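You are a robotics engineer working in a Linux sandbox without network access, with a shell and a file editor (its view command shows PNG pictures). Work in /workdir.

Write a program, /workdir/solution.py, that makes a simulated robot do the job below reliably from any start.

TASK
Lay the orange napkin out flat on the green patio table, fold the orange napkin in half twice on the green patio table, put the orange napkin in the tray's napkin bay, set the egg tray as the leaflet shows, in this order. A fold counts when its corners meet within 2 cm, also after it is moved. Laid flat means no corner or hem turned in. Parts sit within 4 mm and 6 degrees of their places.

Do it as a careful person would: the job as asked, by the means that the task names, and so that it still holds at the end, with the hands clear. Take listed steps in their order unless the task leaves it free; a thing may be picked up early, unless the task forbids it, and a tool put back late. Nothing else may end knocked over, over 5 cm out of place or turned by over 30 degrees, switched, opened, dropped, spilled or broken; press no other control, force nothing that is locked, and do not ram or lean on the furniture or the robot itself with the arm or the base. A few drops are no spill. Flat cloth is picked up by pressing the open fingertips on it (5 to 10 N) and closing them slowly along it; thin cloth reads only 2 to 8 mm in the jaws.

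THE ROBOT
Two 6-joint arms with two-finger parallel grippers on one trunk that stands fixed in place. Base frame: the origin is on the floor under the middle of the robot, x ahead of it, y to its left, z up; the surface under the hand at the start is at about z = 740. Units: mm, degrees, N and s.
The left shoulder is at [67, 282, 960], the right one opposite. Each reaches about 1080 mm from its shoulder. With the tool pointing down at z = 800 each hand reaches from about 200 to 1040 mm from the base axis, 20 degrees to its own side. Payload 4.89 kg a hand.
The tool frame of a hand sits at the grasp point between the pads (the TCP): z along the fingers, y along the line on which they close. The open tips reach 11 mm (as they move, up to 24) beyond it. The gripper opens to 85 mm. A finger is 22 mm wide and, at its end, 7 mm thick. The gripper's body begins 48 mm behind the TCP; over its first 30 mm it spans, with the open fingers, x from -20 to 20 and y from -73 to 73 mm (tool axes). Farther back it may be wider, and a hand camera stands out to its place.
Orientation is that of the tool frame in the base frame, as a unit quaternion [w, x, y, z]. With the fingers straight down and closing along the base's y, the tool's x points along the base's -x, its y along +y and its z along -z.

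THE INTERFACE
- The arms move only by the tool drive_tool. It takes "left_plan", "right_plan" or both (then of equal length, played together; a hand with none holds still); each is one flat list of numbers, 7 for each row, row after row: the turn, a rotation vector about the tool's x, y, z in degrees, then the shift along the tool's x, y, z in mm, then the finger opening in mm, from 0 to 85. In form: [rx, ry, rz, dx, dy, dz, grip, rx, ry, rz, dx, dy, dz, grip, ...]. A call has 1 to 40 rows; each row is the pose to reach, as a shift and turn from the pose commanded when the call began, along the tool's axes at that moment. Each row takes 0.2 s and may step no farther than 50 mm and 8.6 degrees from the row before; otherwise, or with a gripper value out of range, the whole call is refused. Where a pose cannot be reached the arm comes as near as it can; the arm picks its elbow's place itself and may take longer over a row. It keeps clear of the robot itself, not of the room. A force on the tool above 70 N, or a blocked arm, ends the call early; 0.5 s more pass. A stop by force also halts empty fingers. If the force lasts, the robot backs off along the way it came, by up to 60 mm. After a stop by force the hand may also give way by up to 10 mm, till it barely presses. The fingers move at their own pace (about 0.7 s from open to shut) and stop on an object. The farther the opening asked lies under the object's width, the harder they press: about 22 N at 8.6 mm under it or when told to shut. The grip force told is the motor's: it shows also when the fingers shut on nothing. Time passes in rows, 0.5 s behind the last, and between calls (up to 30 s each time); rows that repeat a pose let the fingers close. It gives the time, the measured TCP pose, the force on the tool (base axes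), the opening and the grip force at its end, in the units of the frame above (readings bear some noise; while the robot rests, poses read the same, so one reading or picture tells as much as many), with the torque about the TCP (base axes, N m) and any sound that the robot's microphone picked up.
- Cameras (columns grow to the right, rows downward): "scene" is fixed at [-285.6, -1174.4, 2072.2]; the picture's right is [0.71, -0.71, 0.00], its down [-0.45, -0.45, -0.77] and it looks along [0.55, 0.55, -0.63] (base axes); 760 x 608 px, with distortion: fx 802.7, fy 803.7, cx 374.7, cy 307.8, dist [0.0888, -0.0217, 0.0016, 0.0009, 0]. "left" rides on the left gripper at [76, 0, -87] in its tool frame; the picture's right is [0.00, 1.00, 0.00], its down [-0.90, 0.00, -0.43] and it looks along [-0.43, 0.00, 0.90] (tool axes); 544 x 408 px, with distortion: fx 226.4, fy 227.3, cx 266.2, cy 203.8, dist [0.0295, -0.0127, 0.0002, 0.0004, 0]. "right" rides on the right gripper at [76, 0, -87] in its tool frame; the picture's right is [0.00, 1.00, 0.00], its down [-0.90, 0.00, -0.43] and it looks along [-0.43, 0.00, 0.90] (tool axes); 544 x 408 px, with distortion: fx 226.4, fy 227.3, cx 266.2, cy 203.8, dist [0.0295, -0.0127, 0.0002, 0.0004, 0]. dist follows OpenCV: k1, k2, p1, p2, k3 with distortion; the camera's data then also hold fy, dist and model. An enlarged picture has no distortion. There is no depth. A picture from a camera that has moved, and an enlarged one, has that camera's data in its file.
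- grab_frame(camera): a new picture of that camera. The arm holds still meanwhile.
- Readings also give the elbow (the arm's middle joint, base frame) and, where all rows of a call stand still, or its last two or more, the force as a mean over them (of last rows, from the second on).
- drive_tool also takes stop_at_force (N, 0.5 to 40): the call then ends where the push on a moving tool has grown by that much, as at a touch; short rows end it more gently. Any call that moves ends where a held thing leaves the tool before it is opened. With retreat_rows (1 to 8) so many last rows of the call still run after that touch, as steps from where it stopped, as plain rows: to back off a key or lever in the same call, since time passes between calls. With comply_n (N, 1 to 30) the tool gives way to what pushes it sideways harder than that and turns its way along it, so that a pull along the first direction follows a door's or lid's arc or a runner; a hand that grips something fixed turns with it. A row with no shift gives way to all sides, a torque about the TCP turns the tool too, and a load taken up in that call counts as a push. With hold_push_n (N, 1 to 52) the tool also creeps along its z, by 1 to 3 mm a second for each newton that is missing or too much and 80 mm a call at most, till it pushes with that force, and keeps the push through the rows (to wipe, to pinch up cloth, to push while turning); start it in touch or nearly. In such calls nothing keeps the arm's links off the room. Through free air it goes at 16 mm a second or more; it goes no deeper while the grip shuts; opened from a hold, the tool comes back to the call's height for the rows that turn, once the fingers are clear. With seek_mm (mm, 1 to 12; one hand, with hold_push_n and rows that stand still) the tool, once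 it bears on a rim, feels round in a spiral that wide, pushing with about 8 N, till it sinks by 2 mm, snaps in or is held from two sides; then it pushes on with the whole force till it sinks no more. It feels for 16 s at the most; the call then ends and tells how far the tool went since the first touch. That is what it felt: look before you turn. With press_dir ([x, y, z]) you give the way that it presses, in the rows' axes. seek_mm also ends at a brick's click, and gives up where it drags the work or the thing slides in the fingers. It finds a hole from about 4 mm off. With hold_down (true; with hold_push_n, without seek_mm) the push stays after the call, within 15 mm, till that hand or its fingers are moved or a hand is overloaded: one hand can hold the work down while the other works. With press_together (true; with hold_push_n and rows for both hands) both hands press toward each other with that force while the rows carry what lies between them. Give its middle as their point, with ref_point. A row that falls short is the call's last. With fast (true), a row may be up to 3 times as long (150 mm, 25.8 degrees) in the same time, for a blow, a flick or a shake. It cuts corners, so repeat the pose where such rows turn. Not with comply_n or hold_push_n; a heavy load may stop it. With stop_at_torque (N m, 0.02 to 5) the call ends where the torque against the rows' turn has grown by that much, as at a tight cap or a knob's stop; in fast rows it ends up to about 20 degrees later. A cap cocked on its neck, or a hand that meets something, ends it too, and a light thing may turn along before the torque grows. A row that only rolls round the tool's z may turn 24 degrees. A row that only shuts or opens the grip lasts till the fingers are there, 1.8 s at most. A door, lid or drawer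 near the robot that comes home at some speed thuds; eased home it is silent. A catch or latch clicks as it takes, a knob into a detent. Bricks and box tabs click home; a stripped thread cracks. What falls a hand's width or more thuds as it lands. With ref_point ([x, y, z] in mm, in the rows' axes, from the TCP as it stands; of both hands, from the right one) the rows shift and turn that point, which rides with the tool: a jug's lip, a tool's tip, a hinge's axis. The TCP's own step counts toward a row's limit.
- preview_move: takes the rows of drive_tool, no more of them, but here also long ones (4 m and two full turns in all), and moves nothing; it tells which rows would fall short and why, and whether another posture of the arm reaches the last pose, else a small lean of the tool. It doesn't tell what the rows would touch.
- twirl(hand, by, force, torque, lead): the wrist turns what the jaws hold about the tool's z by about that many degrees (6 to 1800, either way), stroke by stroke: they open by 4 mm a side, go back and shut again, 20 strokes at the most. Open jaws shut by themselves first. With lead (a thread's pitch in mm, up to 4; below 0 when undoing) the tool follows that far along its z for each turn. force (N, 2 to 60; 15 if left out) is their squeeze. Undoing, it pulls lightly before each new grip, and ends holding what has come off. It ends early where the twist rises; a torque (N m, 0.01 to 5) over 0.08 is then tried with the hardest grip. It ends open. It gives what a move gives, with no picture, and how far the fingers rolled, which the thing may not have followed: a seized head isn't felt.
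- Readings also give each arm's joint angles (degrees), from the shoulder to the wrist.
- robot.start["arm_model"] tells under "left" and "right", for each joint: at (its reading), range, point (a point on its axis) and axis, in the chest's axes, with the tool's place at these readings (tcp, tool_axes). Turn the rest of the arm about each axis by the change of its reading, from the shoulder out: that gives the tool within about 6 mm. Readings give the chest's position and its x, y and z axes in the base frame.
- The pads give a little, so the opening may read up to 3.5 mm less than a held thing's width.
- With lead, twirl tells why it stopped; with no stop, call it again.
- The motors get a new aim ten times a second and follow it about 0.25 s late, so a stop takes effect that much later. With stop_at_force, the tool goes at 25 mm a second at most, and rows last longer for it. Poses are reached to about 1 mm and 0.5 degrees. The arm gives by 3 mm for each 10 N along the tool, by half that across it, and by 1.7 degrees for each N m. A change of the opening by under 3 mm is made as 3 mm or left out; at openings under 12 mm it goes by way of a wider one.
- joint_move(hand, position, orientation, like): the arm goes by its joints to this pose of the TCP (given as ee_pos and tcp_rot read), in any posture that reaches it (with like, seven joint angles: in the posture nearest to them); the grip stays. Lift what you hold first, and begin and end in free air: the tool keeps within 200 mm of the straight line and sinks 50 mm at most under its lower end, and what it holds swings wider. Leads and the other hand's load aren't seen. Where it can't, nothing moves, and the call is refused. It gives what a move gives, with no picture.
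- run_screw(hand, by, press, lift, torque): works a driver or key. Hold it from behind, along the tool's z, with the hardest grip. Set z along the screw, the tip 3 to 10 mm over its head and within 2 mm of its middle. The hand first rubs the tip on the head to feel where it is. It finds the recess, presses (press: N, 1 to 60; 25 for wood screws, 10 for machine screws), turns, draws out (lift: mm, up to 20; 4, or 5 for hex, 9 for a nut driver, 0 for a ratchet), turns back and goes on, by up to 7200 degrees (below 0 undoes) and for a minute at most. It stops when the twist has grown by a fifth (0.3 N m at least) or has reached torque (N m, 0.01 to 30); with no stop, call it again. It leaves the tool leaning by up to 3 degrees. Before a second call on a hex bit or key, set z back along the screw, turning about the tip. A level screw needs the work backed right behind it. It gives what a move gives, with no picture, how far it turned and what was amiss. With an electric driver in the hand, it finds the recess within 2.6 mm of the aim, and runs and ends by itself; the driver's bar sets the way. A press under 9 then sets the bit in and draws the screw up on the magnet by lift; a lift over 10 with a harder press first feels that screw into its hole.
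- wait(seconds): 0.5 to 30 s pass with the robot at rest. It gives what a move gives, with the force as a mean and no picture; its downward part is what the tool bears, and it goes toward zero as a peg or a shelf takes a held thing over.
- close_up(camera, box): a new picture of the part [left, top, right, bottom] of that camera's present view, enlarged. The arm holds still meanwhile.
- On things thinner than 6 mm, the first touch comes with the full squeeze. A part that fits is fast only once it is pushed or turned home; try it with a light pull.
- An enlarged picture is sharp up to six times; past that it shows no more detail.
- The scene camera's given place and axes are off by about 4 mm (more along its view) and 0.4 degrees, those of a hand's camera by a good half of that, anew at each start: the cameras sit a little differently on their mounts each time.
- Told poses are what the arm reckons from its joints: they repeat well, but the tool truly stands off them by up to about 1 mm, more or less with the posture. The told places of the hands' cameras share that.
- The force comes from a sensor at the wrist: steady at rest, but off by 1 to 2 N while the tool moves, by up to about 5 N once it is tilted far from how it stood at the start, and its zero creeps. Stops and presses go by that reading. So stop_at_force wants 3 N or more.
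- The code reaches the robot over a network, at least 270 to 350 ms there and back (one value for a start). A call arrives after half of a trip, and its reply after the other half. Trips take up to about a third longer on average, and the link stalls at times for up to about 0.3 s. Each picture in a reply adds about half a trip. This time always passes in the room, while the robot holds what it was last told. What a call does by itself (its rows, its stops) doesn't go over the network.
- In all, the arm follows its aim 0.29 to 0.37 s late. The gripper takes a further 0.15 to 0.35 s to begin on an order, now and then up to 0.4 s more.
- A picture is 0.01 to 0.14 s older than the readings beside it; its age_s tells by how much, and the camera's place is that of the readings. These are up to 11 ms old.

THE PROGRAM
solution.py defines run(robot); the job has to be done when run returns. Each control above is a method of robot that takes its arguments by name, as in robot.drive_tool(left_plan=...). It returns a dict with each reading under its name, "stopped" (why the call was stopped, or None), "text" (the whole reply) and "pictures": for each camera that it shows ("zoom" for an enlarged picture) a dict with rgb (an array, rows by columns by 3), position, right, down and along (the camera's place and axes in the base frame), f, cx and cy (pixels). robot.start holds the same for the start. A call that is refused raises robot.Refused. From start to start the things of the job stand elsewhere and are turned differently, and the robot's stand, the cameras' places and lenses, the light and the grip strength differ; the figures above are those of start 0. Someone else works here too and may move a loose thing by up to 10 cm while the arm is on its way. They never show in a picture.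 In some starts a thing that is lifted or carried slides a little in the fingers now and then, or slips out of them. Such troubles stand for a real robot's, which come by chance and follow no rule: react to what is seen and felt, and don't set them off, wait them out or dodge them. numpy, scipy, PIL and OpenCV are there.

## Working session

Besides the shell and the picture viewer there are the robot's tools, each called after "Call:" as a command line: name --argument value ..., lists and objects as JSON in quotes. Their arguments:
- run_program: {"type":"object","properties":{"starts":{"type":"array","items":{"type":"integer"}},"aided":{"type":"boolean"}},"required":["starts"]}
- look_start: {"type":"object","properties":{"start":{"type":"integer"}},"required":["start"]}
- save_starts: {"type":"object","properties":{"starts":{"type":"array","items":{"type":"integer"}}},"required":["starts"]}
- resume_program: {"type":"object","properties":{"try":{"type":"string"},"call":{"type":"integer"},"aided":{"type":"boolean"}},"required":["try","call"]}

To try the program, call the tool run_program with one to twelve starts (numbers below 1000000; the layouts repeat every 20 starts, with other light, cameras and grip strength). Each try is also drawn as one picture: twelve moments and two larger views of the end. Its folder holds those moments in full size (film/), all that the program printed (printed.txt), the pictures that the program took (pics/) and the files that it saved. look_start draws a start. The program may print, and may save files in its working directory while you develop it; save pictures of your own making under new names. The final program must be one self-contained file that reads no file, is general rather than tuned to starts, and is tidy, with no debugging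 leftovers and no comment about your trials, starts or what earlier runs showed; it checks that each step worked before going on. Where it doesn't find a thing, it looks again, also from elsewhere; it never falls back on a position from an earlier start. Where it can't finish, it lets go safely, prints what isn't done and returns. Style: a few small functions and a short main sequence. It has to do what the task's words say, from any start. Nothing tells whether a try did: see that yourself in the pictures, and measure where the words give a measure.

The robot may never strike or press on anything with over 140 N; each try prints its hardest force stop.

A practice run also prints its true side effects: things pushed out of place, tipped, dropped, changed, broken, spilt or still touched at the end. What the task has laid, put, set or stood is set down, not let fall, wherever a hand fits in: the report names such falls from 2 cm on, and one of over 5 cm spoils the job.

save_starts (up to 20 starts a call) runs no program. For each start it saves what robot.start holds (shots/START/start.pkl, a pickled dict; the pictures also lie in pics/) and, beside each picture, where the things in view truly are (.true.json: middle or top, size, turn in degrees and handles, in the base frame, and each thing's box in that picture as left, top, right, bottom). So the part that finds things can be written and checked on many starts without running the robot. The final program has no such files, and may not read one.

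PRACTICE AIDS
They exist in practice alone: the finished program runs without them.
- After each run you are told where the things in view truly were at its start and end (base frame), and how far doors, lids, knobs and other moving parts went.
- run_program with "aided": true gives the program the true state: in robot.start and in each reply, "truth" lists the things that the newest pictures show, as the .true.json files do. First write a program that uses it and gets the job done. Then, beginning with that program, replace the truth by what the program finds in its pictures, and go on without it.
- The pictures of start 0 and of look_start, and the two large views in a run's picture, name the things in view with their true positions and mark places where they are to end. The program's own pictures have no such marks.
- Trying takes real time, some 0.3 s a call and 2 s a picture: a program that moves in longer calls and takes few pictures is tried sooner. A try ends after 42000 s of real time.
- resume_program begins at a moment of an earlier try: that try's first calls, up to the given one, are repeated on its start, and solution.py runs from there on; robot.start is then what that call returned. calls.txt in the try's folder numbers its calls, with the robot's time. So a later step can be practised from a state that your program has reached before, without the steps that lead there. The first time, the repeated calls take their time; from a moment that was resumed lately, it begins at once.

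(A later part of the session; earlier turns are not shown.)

```bash
cd /workdir && cat src/e_parts.py; cat src/dev.py; cat e17.py e18.py
```

```text
# ---------------------------------------------------------------- the parts

class Kind:
    """A round part: its profile, the height at which it is gripped, how far the tips go past that, and how it lies."""

    def __init__(self, colour, profile, grip, past, width, lying):
        self.colour, self.grip, self.past, self.width, self.lying = colour, grip, past, width, lying
        self.height = profile[-1][0]
        self.points = np.array([at(radius * direction(turn), z - grip) for z, radius in profile for turn in range(0, 360, 9)])

    def tilted(self, lean):
        """Its surface points, from the gripping point, when its top leans by a level vector in degrees."""
        return Rotation.from_rotvec(at(across(lean), 0), degrees=True).apply(self.points)

    def rise(self, tilt):
        """How high its gripping point is when it rests so tilted."""
        return -self.tilted((tilt, 0))[:, 2].min()

    def body(self, xy, floor, tilt=0.0, toward=0.0):
        return self.tilted(tilt * direction(toward)) + at(xy, floor + self.rise(tilt))


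EGG = [(28 * (1 - c), 21.2 * s * (1 + 0.15 * c) * (1 + 0.065 * c * c)) for c, s in map(direction, range(0, 181, 10))]
POT = [(0, 15), (35, 15), (46, 12), (52, 7), (54, 2)]
KINDS = {
    "cup": Kind("blue", [(0, 19), (37, 23), (44, 23)], 39, 10, 46, 84),
    "egg": Kind("pale", EGG, 24, 6, 43, 103),
    "honey": Kind("ochre", [(0, 22), (44, 22)], 32, 12, 44, 90),
    "lid": Kind("ochre", [(0, 17), (7, 23), (11, 23), (32, 7)], 26, 7, 15, None),
    "salt": Kind("pale", POT, 32, 12, 30, 90),
    "pepper": Kind("dark", [(z, 0.9 * radius) for z, radius in POT], 32, 12, 30, 90),
}
YAWS = range(-90, 91, 15)
HOLES = {"left": (-72, 69, 20), "right": (-72, -69, 20), "middle": (-78, 0, 23), "front left": (-134, 40, 16), "front right": (-134, -40, 16)}
LEAFLET = [  # part, hole, height of its foot over the tray's floor, yaw of the hand
    ("cup", "left", 0, 0), ("cup", "right", 0, 0), ("egg", "left", 34, 0), ("egg", "right", 34, 0),
    ("honey", "middle", 0, 90), ("lid", "middle", 37, 90), ("salt", "front left", 0, 0), ("pepper", "front right", 0, 0),
]


def identify(view, thing):
    """Find a thing again in a close view and tell its kind and pose. Gives whether it showed well and in the middle."""
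    (z, least, test), floor = COLOURS[thing.colour], thing.floor
    plan = Map(view, thing.xy - 70, thing.xy + 70, z, 0.7)
    outlines = [o for o in plan.pieces(morph(morph(test(plan), cv2.MORPH_OPEN, 7), cv2.MORPH_CLOSE, 7), least) if box_of(o)[2] < 85]
    thing.kind = None
    if not outlines:
        return False
    outline = min(outlines, key=lambda o: dist(o.mean(0), thing.xy) - area(o) ** 0.5 / 2)
    blob, (middle, _, _, turn) = plan.filled(outline), box_of(outline)
    thing.xy, off = middle, dist(middle, thing.xy)
    if off > 16:
        return False

    def shadow(points):
        return cv2.convexHull(onto(view, points, z).astype(np.float32))[:, 0].astype(float)
    guesses, hollow = [], np.percentile(plan.light[np.linalg.norm(plan.xy - middle, axis=2) < 14], 30) < -0.75
    for name, kind in KINDS.items():
        poses = [(0, 0)] + [(kind.lying, turn + 90 * k) for k in range(4 if kind.lying else 0)]
        for tilt, toward in poses if kind.colour == thing.colour and not (hollow and name == "lid") else ():
            xy = 2 * middle - box_of(shadow(kind.body(middle, floor, tilt, toward)))[0]
            mask = plan.filled(shadow(kind.body(xy, floor, tilt, toward)))
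            guesses.append(((mask & blob).sum() / (mask | blob).sum() + 0.05 * (tilt == 0), name, tilt, (*xy, floor, toward)))
    best = 0.75
    for overlap, name, tilt, start in sorted(guesses, reverse=True)[:3]:
        values, share = fit(view, lambda v: KINDS[name].body(v[:2], v[2], tilt, v[3]), start, (4, 2, 1.2))
        score = overlap + share - abs(values[2] - floor) / 100
        log('   guess', name, tilt, rnd(values, 1), round(overlap, 2), round(share, 2), round(score, 2))
        if score > best:
            best, thing.kind, thing.tilt, thing.xy, thing.toward = score, name, tilt, values[:2], values[3]
    return thing.kind is not None


def best_grasp(site, hand, thing, xy, yaws=YAWS):
    """The yaw and forward lean of the hand that reach a point and leave the fingers most room."""
    def merit(grasp):
        yaw, lean = grasp
        room = min(site.room(xy + out * direction(yaw + 90), thing) for out in (-48, -34, 34, 48))
        return min(room, 30) - abs(yaw) / 30 - lean / 2 + 5 * min(0, spare_reach(hand, at(xy, 830), tool(yaw, lean, yaw)) - 15)
    return max(itertools.product(yaws, (0, 14, 26)), key=merit)


def look_yaw(site, hand, xy, wanted):
    """A yaw near the wanted one at which a hand that looks down at a point is in reach and short of the leaflet."""
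    def cost(yaw):
        tcp = at(xy + 76 * direction(yaw), LOOK_Z)
        return abs(yaw - wanted) / 15 + max(0, tcp[0] - site.front - 435) + max(0, 15 - spare_reach(hand, tcp))
    return min(range(-135, 136, 15), key=cost)


def examine(arms, site, hand, thing, yaw=None):
    """Look at a thing from above, following it if it isn't quite there. Gives its place if it is a part."""
    for _ in range(3):
        before, thing.floor = thing.xy, INSERT_Z - 6 if site.tray.covers(thing.xy) else TABLE_Z
        view = look_down(arms, hand, before, look_yaw(site, hand, before, best_grasp(site, hand, thing, before)[0]) if yaw is None else yaw)
        if identify(view, thing):
            return thing.xy
        if dist(before, thing.xy) < 8:
            break
    return None


def hand_for(xy):
    return LEFT if xy[1] > -200 and spare_reach(LEFT, at(xy, 830)) > 80 else RIGHT


def find_part(arms, site, name):
    """A loose part of this kind, just measured by the hand that is to take it."""
    for looker, shift in ((None, None), (RIGHT, (0, 0)), (LEFT, (0, 0)), (RIGHT, (70, -150)), (LEFT, (70, 150)), (RIGHT, (-60, 130))):
        if looker:
            site.survey(arms, looker, shift)
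        loose = [t for t in site.things if t.colour == KINDS[name].colour and not t.placed and t.kind in (name, None)]
        for thing in sorted(loose, key=lambda t: (t.kind is None, t.likeness.get(name, 0) < 0, -t.xy[1])):
            hand = hand_for(thing.xy)
            if examine(arms, site, hand, thing) is None:
                site.things.remove(thing)
                break
            if thing.kind == name:
                return hand, thing
    raise Unfinished(f"the {name} is not to be seen")


def hold_pose(kind, point, yaw, lean=0.0, back=0.0, grip=None):
    rotation = tool(yaw, lean, yaw)
    return by_tip(point + (kind.past - back) * rotation.apply(UP), rotation, grip, kind.width)


def withdraw(arms, hand, opening):
    """Open the fingers, draw them back along their length and rise."""
    arms.go(hand, grip=opening)
    clear = arms.position(hand) - 45 * arms.rotation(hand).apply(UP)
    arms.move({hand: (clear, None, None)}, {hand: (at(clear, LOOK_Z), None, None)}, step=30)


def gripped(arms, hand, kind):
    return abs(arms.width(hand) - kind.width + 1.5) < 4.5


def pick(arms, hand, thing, yaw, lean=0.0):
    kind = KINDS[thing.kind]
    point, opening = at(thing.xy, thing.floor + kind.rise(thing.tilt)), kind.width + 18
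    above = hold_pose(kind, point, yaw, lean, 45, opening)
    arms.move({hand: (at(above[0], max(above[0][2], LOOK_Z - 15)), above[1], opening)}, {hand: above}, step=30)
    arms.move(*({hand: hold_pose(kind, point, yaw, lean, back)} for back in (40, 0)), step=5, stop_at_force=5)
    blocked = arms.position(hand)[2] > hold_pose(kind, point, yaw, lean)[0][2] + 8
    if not blocked:
        arms.go(hand, grip=max(kind.width - 10, 0))
    if blocked or not gripped(arms, hand, kind):
        withdraw(arms, hand, opening)
        return False
    return True


def carry(arms, site, hand, thing, point, yaw, lean=0.0):
    """Take the held part over whatever is in the way to just above a point. Gives whether it is still held."""
    kind, start = KINDS[thing.kind], arms.position(hand)
    end, rotation, _ = hold_pose(kind, point + 18 * UP, yaw, lean)
    way, blend = np.linspace(start, end, int(dist(start, end) / 27) + 2), Arms.blend(arms.rotation(hand), rotation)[0]
    heights = maximum_filter1d([site.highest(xy, thing) + kind.grip + 30 for xy in way], 3, mode="nearest")
    heights[-2:] = np.maximum(heights[-2:], end[2])
    stops = [(at(xy, z), blend(share), None) for xy, z, share in zip(way, heights, np.linspace(0, 1, len(way)))]
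    arms.move(*({hand: stop} for stop in stops + [(end, None, None)]), step=28)
    return gripped(arms, hand, kind)


def lower(arms, hand, kind, point, yaw, lean=0.0, beyond=1.0):
    """Lower the held part till it touches or is there. Gives how far above the point it stopped."""
    end, rotation, _ = hold_pose(kind, point, yaw, lean)
    arms.move(*({hand: (at(end, z), rotation, None)} for z in (arms.position(hand)[2] - 1, end[2] - beyond)), step=1.7, stop_at_force=3)
    return arms.position(hand)[2] - end[2]


def put_down(arms, site, hand, thing, spot, tilt, yaw, lean):
    """Set the held part on a spot of the table."""
    kind = KINDS[thing.kind]
    point = at(spot, TABLE_Z + kind.rise(tilt))
    if carry(arms, site, hand, thing, point, yaw, lean):
        lower(arms, hand, kind, point, yaw, lean, 1 if thing.floor == TABLE_Z else 8)
        thing.xy = spot
    withdraw(arms, hand, kind.width + 16)


def shift_part(arms, site, hand, thing, spot):
    """Move a part to a spot of the table. One that lies is laid with its top to the left."""
    yaw, lean = best_grasp(site, hand, thing, thing.xy, [(thing.toward + 90) % 180 - 90] if thing.tilt else YAWS)
    if thing.tilt:
        end_yaw = wrapped(90 + yaw - thing.toward)
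    else:
        end_yaw = yaw if lean else best_grasp(site, hand, thing, spot)[0]
    if pick(arms, hand, thing, yaw, lean):
        put_down(arms, site, hand, thing, spot, thing.tilt, end_yaw, lean)


def stand_up(arms, site, thing):
    """Stand up a part that lies with its top to the left."""
    if pick(arms, LEFT, thing, wrapped(thing.toward + 180), 31):
        put_down(arms, site, LEFT, thing, thing.xy, 0, 90, 31 - thing.tilt)


def clear_lane(arms, site):
    """Move the parts that stand in the napkin's way to the right end of the table."""
    def aside(xy):
        return site.lane - 570 < xy[1] < site.lane - 315 and spare_reach(RIGHT, at(xy, 830)) > 30
    strangers, calibrated = [], False
    for _ in range(14):
        site.survey(arms, RIGHT)
        close = [t for t in site.things if -290 < t.xy[1] - site.lane < 200 and all(dist(t.xy, xy) > 25 for xy in strangers)]
        if not calibrated and site.things:
            mark = min(site.things, key=lambda t: dist(t.xy, arm_base(RIGHT)) + 500 * (t.colour != "blue"))
            calibrated = calibrate(arms, RIGHT, lambda yaw: examine(arms, site, RIGHT, mark, yaw))
        if not close:
            return
        for thing in sorted(close, key=lambda t: t.xy[1]):
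            noted = thing.xy
            if examine(arms, site, RIGHT, thing) is None:
                strangers.append(noted)
                break
            shift_part(arms, site, RIGHT, thing, site.free_spot(thing, thing.xy, 62, aside))
    raise Unfinished("there is no room for the napkin")


def handy_spot(site, thing):
    """A roomy spot in the middle of the table, which both hands reach."""
    def between(xy):
        return hand_for(xy) == LEFT and spare_reach(RIGHT, at(xy, 830)) > 30
    return site.free_spot(thing, np.array([site.front + 130, site.lane - 50]), 110 if thing.tilt else 80, between)


def fetch(arms, site, name):
    """Find a part and make it ready for the left hand: in its reach and, unless it is an egg, upright."""
    for _ in range(8):
        hand, thing = find_part(arms, site, name)
        awkward = thing.tilt and (abs(wrapped(thing.toward - 90)) > 30 or site.room(thing.xy, thing) < 90)
        if hand == RIGHT or awkward or site.tray.covers(thing.xy):
            shift_part(arms, site, hand, thing, handy_spot(site, thing))
        elif thing.tilt and name != "egg":
            stand_up(arms, site, thing)
        else:
            return thing
    raise Unfinished(f"the {name} could not be picked up")


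def see_hole(arms, site, hole, yaw):
    """The exact place of an empty hole, by the edges of its mouth and of its floor, or None."""
    *offset, radius = HOLES[hole]
    xy, score = site.tray.spot(offset), 0
    view = look_down(arms, LEFT, xy, yaw)
    for z in (INSERT_Z, TRAY_FLOOR_Z):
        plan = Map(view, xy - 40, xy + 40, z, 0.2)
        image = np.dstack([plan.red, plan.blue, 0.4 * plan.light])
        for turn in range(0, 360, 5):
            inner, outer = (np.round(140 + r * direction(turn) / 0.2).astype(int) for r in (radius - 0.5, radius + 0.5))
            step = image[inner[0]:, inner[1]:][:121, :121] - image[outer[0]:, outer[1]:][:121, :121]
            score = score + np.minimum(np.linalg.norm(step, axis=2), 0.15)
    found = plan.xy[140:261, 140:261].reshape(-1, 2)[cv2.GaussianBlur(score, (0, 0), 1).argmax()]
    log('   hole', hole, rnd(found, 1), rnd(found - site.tray.middle, 1), round(score.max() / np.median(score), 1))
    if score.max() < 2.6 * np.median(score):
        return None
    site.tray = Tray(found, heading(site.tray.axes[0]), offset)
    return found


def calibrate_left(arms, site):
    for _ in range(3):
        if calibrate(arms, LEFT, lambda yaw: see_hole(arms, site, "middle", yaw)):
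            return
        site.tray = find_tray(arms)[0]
    raise Unfinished("the tray's holes are not to be seen")


def see_placed(arms, name, xy, foot, yaw):
    """The exact place of a part that should stand upright at this place and height, or None."""
    view = look_down(arms, LEFT, xy, yaw)
    values, share = fit(view, lambda v: KINDS[name].body(v[:2], v[2]), (*xy, foot), (4, 2, 1.2))
    log('   placed', name, rnd(values, 1), rnd(values - [*xy, foot], 1), share)
    coloured = COLOURS[KINDS[name].colour][2](Map(view, xy - 8, xy + 8, foot + 35)).mean() > 0.3
    return values[:2] if coloured and share > 0.35 and dist(values, xy) < 4 and abs(values[2] - foot) < 21 else None


def see_lean(arms, egg):
    """Measure from two sides how an egg leans in its cup. Gives whether it is there."""
    kind, mount = KINDS["egg"], arms.mount[LEFT]
    point, lean = at(egg.xy, egg.floor + kind.grip), egg.tilt * direction(egg.toward)
    for yaw in (90, 0):
        rotation, side = tool(yaw, 20, yaw), direction(yaw + 90)
        arms.go(LEFT, point - rotation.apply(mount["position"] + 210 * mount["along"]), rotation, OPEN)
        view = arms.picture(LEFT, box_points(egg.xy - 55, egg.xy + 55, point[2]))
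        values, share = fit(view, lambda v: kind.tilted(lean + v[3] * side) + v[:3], (*point, 0), (5, 3, 1.5, 1.2))
        log('   lean', yaw, rnd(values - [*point, 0], 1), share)
        if share < 0.45 or dist(values, point) > 12:
            return False
        lean = lean + values[3] * side
    egg.tilt, egg.toward = np.linalg.norm(lean), heading(lean)
    return True


def straighten(arms, egg):
    """Turn an egg in its cup, grip by grip, till it stands straight. Gives whether it does."""
    kind = KINDS["egg"]
    for _ in range(6):
        if not see_lean(arms, egg):
            return False
        if egg.tilt < 3.5:
            return True
        yaw = (egg.toward + 90) % 180 - 90
        half = min(egg.tilt / 2, 26) * round(direction(yaw) @ direction(egg.toward))
        if pick(arms, LEFT, egg, yaw, -half):
            point = at(egg.xy, egg.floor + kind.grip)
            arms.move(*({LEFT: hold_pose(kind, point + 10 * UP, yaw, lean)} for lean in (-half, half)), step=10)
            lower(arms, LEFT, kind, point, yaw, half, 2)
            withdraw(arms, LEFT, kind.width + 12)
            egg.tilt -= 2 * abs(half)
    return False


def seat(arms, kind, point, yaw, lean):
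    """Lower the held part home; where it meets a rim, lift it and try a little aside. Gives whether it went in."""
    for shift in [(0, 0)] + [1.3 * direction(turn) for turn in (0, 180, 120, 300, 240, 60)]:
        arms.go(LEFT, *hold_pose(kind, point + at(shift, 16), yaw, lean))
        short = lower(arms, LEFT, kind, point + at(shift, 0), yaw, lean)
        log('   lower', round(short, 1), rnd(arms.position(LEFT)[:2] - point[:2], 1))
        if short < 5:
            return True
    return False


def set_part(arms, site, name, hole, rise, yaw, under):
    """Set one part into its hole, or onto the part that is in that hole. Gives the part."""
    kind, foot = KINDS[name], TRAY_FLOOR_Z + rise
    for _ in range(6):
        thing = fetch(arms, site, name)
        xy = see_placed(arms, under.kind, site.tray.spot(HOLES[hole][:2]), TRAY_FLOOR_Z, yaw) if under else see_hole(arms, site, hole, yaw)
        if xy is None:
            site.tray = find_tray(arms)[0]
            continue
        grasp, lean = ((thing.toward, -38), 26) if thing.tilt else (best_grasp(site, LEFT, thing, thing.xy)[:1], 0)
        point = at(xy, foot + kind.grip)
        if not pick(arms, LEFT, thing, *grasp):
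            continue
        if not (carry(arms, site, LEFT, thing, point, yaw, lean) and seat(arms, kind, point, yaw, lean)):
            put_down(arms, site, LEFT, thing, handy_spot(site, thing), thing.tilt, grasp[0], -38 if thing.tilt else 0)
            continue
        withdraw(arms, LEFT, kind.width + 12)
        thing.xy, thing.floor, thing.tilt, thing.toward = xy, foot, max(thing.tilt - 64, 0), yaw
        if straighten(arms, thing) if name == "egg" else see_placed(arms, name, xy, foot, yaw) is not None:
            thing.placed, thing.top = True, foot + kind.height
            return thing
    raise Unfinished(f"the {name} is not in its place")


def set_tray(arms, site):
    site.survey(arms, RIGHT)
    holes = {}
    for name, hole, rise, yaw in LEAFLET:
        holes[hole] = set_part(arms, site, name, hole, rise, yaw, holes.get(hole))


# ================= DEV
import time as _t, pickle as _pk
_LOG = open('log.txt', 'a')
def log(*a): print(*a, file=_LOG, flush=True)
def truth(rep, name): return [t for t in rep.get('truth', []) if t['name'] == name]
def rnd(v, n=0): return np.round(np.array(v, float), n).tolist() if n else np.round(np.array(v, float)).astype(int).tolist()
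class Spy:
    def __init__(s, r):
        s.r = r; s.start = dict(r.start); s.Refused = r.Refused; s.n = 0; s.limit = 1e9; s.t0 = _t.time(); s.last_truth = r.start; s.now = r.start
        if 'left_ee_pos' not in s.start: s.start.update({k: v for k, v in s.wait(seconds=0.5).items() if k != 'pictures'})
        if not all(c in (s.start.get('pictures') or {}) for c in ('left', 'right', 'scene')):
            pics = {}; tr = []
            for c in ('left', 'right', 'scene'):
                rep = s.grab_frame(camera=c); pics[c] = rep['pictures'][c]; tr += rep.get('truth') or []
            s.start['pictures'] = pics; s.start['truth'] = tr
    def __getattr__(s, name):
        def call(**kw):
            if _t.time() - s.t0 > s.limit: s.limit = 1e9; raise Unfinished('dev time limit')
            rep = getattr(s.r, name)(**kw); s.n += 1
            import sys
            f = sys._getframe(1); names = []
            while f and len(names) < 2:
                if f.f_code.co_name not in ('play', 'move', 'go', 'picture', 'wrap', '<lambda>'): names.append(f.f_code.co_name)
                f = f.f_back
            if 'time' in rep:
                s.now = rep
                hs = [h for h in HANDS if h + '_plan' in kw] or HANDS
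                log(f"#{s.n} {names[0]} t={rep['time']} r={_t.time()-s.t0:.0f}", *[f"{h[0].upper()}{rnd(rep[h+'_ee_pos'],1)} F{rnd(rep[h+'_contact_force'],1)} w{rep[h+'_width']} g{rep[h+'_grasp_force']}" for h in hs], ('STOP ' + rep['stopped'][:100].replace('the force on the tool changed by as much as was asked','touch').split('; the comm')[0].split('; the c')[0]) if rep['stopped'] else '',
                    *([str(rnd(truth(rep, 'orange napkin')[0]['own_corners']))] if truth(rep, 'orange napkin') and names[0] not in ('bring', 'release', 'withdraw', 'pick', 'carry', 'lower', 'seat', 'see_lean') else []), *([f"M{rnd(rep[h+'_moment'],2)}" for h in hs] if names[0] == 'pinch' else []),
                    *[l[:200] for l in rep['text'].split('\n') if not any(l.startswith(k) for k in ('time', 'left_', 'right_', 'chest', 'left joints', 'right joints', 'stopped'))])
            else:
                nap = truth(rep, 'orange napkin'); s.last_truth = rep
                log(f"#{s.n} {names[0]} {name}", *([rnd(nap[0]['own_corners']), nap[0]['lies_open'], nap[0]['top_z']] if nap else []))
                for k, p in rep['pictures'].items():
                    near = [(t['name'], rnd(t['centre']), t.get('tilt'), t.get('yaw')) for t in rep.get('truth') or [] if 'tilt' in t and dist(t['centre'], p['position']) < 60]
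                    if near and p['position'][2] < 1050: log('   TRUE', *near)
                    d = {a: b for a, b in p.items() if a != 'rgb'}; d['truth'] = rep.get('truth'); d['who'] = names; d['green'] = table_colour(s.start['pictures'][kw['camera']]['rgb']) if 'green' not in s.start and kw['camera'] in (s.start.get('pictures') or {}) else None; d['cam'] = kw.get('camera'); d['tcp'] = {h: (s.now[h + '_ee_pos'], s.now[h + '_tcp_rot']) for h in HANDS}
                    d['png'] = cv2.imencode('.png', np.ascontiguousarray(p['rgb'][..., ::-1]))[1].tobytes()
                    _pk.dump(d, open(f'v{s.n:03d}.pkl', 'wb'))
            return rep
        return call
def true_T(rep):
    for name, key, off in (('green patio table', 'top', (0, 0)), ('egg tray', 'centre', (-142, 338)), ("tray's napkin bay", 'top', (-81, 338))):
        if truth(rep, name): return np.array([*(np.array(truth(rep, name)[0][key][:2]) - off), 740.0])
def run(robot):
    robot=Spy(robot); arms=Arms(robot); site=None
    try:
        site=Site(arms); calibrate_left(arms,site); clear_lane(arms,site)
        robot.limit=7500
        stow_napkin(arms,site); robot.limit=1e9; print('napkin done',robot.n)
        set_tray(arms,site); print('done')
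    except Unfinished as e: log('UNFINISHED',e); print(e)
    robot.limit=1e9; leave(arms,site)
def run(robot):
    robot=Spy(robot); arms=Arms(robot); site=None
    try:
        site=Site(arms); calibrate_left(arms,site); clear_lane(arms,site); feel_front(arms,site)
        robot.limit=4500
        stow_napkin(arms,site); robot.limit=1e9; print('napkin done',robot.n)

    except Unfinished as e: log('UNFINISHED',e); print(e)
    robot.limit=1e9; leave(arms,site)
```

```bash
cd /workdir && cat dec4.py lg.py ed.py undef.py; ls
```

```text
#!/usr/bin/env python
"""dec4.py [-a] RUNDIRS: the neat checks beside the true corner gaps"""
import sys,re,json,numpy as np,itertools
flat='-a' in sys.argv
for d in [a for a in sys.argv[1:] if a!='-a']:
    L=open(d+'/log.txt').read().split('\n'); print('==',d.split('/')[-1],*[l.strip() for l in L if l.startswith(('   front','UNFIN'))],L[-2].split()[0],*re.findall(r'r=\d+',L[-2]))
    c=None; extra=[]
    for l in L:
        m=re.search(r'\[\[-?\d+, -?\d+, \d+\].*?\]\]',l)
        if l.startswith('#'):
            n=l.split()[0]
            if m: c=np.array(json.loads(m.group(0)))
            if 'STOP' in l and 'touch' not in l.split('STOP')[1]: extra.append(f"{n}{l.split()[1]}:{l.split('STOP')[1][1:60]}")
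            if l.split()[1]=='take_overhang' and re.search(r' w[0-9]\.',l): extra.append('w'+','.join(re.findall(r' w([\d.]+)',l)))
        if l.startswith('   fold'): extra.append('b'+l.split()[-1])
        if l.startswith('   sheet'): sh=re.sub(r'area|gap|turn.*|,','',l[9:])
        if l.startswith('   neat'):
            k=int(l.split()[1]); D=np.linalg.norm(c[:,None]-c[None],axis=2)
            if k==0:
                if not flat: last=n; continue
                t='z'+str(c[:,2]-740)
            elif k==1:
                p=min((((0,1),(2,3)),((0,3),(1,2)),((0,2),(1,3))),key=lambda p:max(D[a] for a in p)); p=sorted(p,key=lambda a:c[a[0],1])
                t=f"flat{last} "+' '.join(f"{D[a]:.0f}{np.abs(c[a[0]]-c[a[1]])}" for a in p)
            else: t=f"**{D.max():.0f}{np.ptp(c,axis=0)}"
            print(' ',n,k,t,'|',sh,re.sub(r',| sc.*','',l[10:]),*extra); extra=[]
    if extra: print('   ',*extra)
#!/usr/bin/env python
"""lg.py run from to : compact log"""
import sys,re
run,a,b=sys.argv[1],int(sys.argv[2]),int(sys.argv[3]); n=0; skip=sys.argv[4] if len(sys.argv)>4 else None
for l in open(f'/workdir/runs/{run}/log.txt'):
    m=re.match(r'#(\d+)',l)
    if m: n=int(m[1])
    if a<=n<=b and not (skip and re.search(skip,l)):
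        l=re.sub(r'[LR]\[4(29|30|31)\.\d, -?4(79|80|81)\.\d, 10(5[789]|6[01])\.\d\] F\S+ \S+ \S+ w\S+ g\S+','',l)
        l=re.sub(r' r=\d+','',l).replace(', ',',').replace('stopped in row ','row').replace(' (left hand)','').replace(' (right hand)','')
        print(re.sub(r' +',' ',l).rstrip()[:260])
def sub(f,a,b):
    f='/workdir/src/'+{'A':'a_base','B':'b_site','C':'c_cloth','D':'d_fold','P':'e_parts','M':'f_main'}.get(f,f)+'.py'
    s=open(f).read(); assert s.count(a)==1,(f,a,s.count(a)); open(f,'w').write(s.replace(a,b))
def subdef(f,name,new):
    import re
    f='/workdir/src/'+{'A':'a_base','B':'b_site','C':'c_cloth','D':'d_fold','P':'e_parts','M':'f_main'}.get(f,f)+'.py'
    s=open(f).read(); m=re.search(r'^(def|class) '+name+r'\b.*?(?=\n\n\n|\n?\Z)',s,re.S|re.M); assert m,name
    open(f,'w').write(s[:m.start()]+new.strip('\n')+s[m.end():] if new.strip() else s[:m.start()]+s[m.end():].lstrip('\n'))
import ast,builtins,sys
t=ast.parse(open('/workdir/solution.py').read()); d=set(dir(builtins))
for n in ast.walk(t):
    if isinstance(n,(ast.FunctionDef,ast.ClassDef)): d.add(n.name)
    elif isinstance(n,ast.Name) and isinstance(n.ctx,ast.Store): d.add(n.id)
    elif isinstance(n,ast.arg): d.add(n.arg)
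    elif isinstance(n,ast.alias): d.add((n.asname or n.name).split('.')[0])
    elif isinstance(n,ast.ExceptHandler) and n.name: d.add(n.name)
u={n.id for n in ast.walk(t) if isinstance(n,ast.Name) and isinstance(n.ctx,ast.Load)}|{n.attr for n in ast.walk(t) if isinstance(n,ast.Attribute)}
print('undefined',{n.id for n in ast.walk(t) if isinstance(n,ast.Name)}-d)
print('unused',[n.name for n in ast.walk(t) if isinstance(n,(ast.FunctionDef,ast.ClassDef)) and n.name not in u and not n.name.startswith('__')],[x.id for n in t.body if isinstance(n,ast.Assign) for x in ast.walk(n.targets[0]) if isinstance(x,ast.Name) and x.id not in u])
__pycache__
cy.py
dec.py
dec2.py
dec3.py
dec4.py
ds.pkl
ds.py
e1.py
e10.py
e11.py
e12.py
e13.py
e14.py
e15.py
e16.py
e17.py
e18.py
e2.py
e3.py
e4.py
e5.py
e6.py
e7.py
e8.py
e9.py
ed.py
fake.py
fl.py
k2.py
k3.py
k4.py
k5.py
k6.py
kin.py
lg.py
lib0.py
m.py
mk.sh
nap.py
p1.py
p2.py
p3.py
p4.py
pics
runs
sheets.py
shots
solution.py
src
src_0101
src_0102
src_0430
src_0540
src_0800
src_1100
src_1530
src_1620
src_1840
src_2030
start0
t1.py
t10.py
t11.py
t12.py
t13.py
t14.py
t15.py
t16.py
t17.py
t18.py
t2.py
t20.py
t3.py
t4.py
t5.py
t6.py
t7.py
t8.py
t9.py
undef.py
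v
vv.py
vw.py
w10.py
w2.py
w3.py
w4.py
w5.py
w6.py
w7.py
w8.py
w9.py
x1.py
x10.py
x11.py
x12.py
x2.py
x3_1.py
x3_2.py
x3_3.py
x3_4.py
x4.py
x5.py
x6.py
x7.py
x8.py
x9.py
xlib.py
xlib2.py
xlib3.py
```

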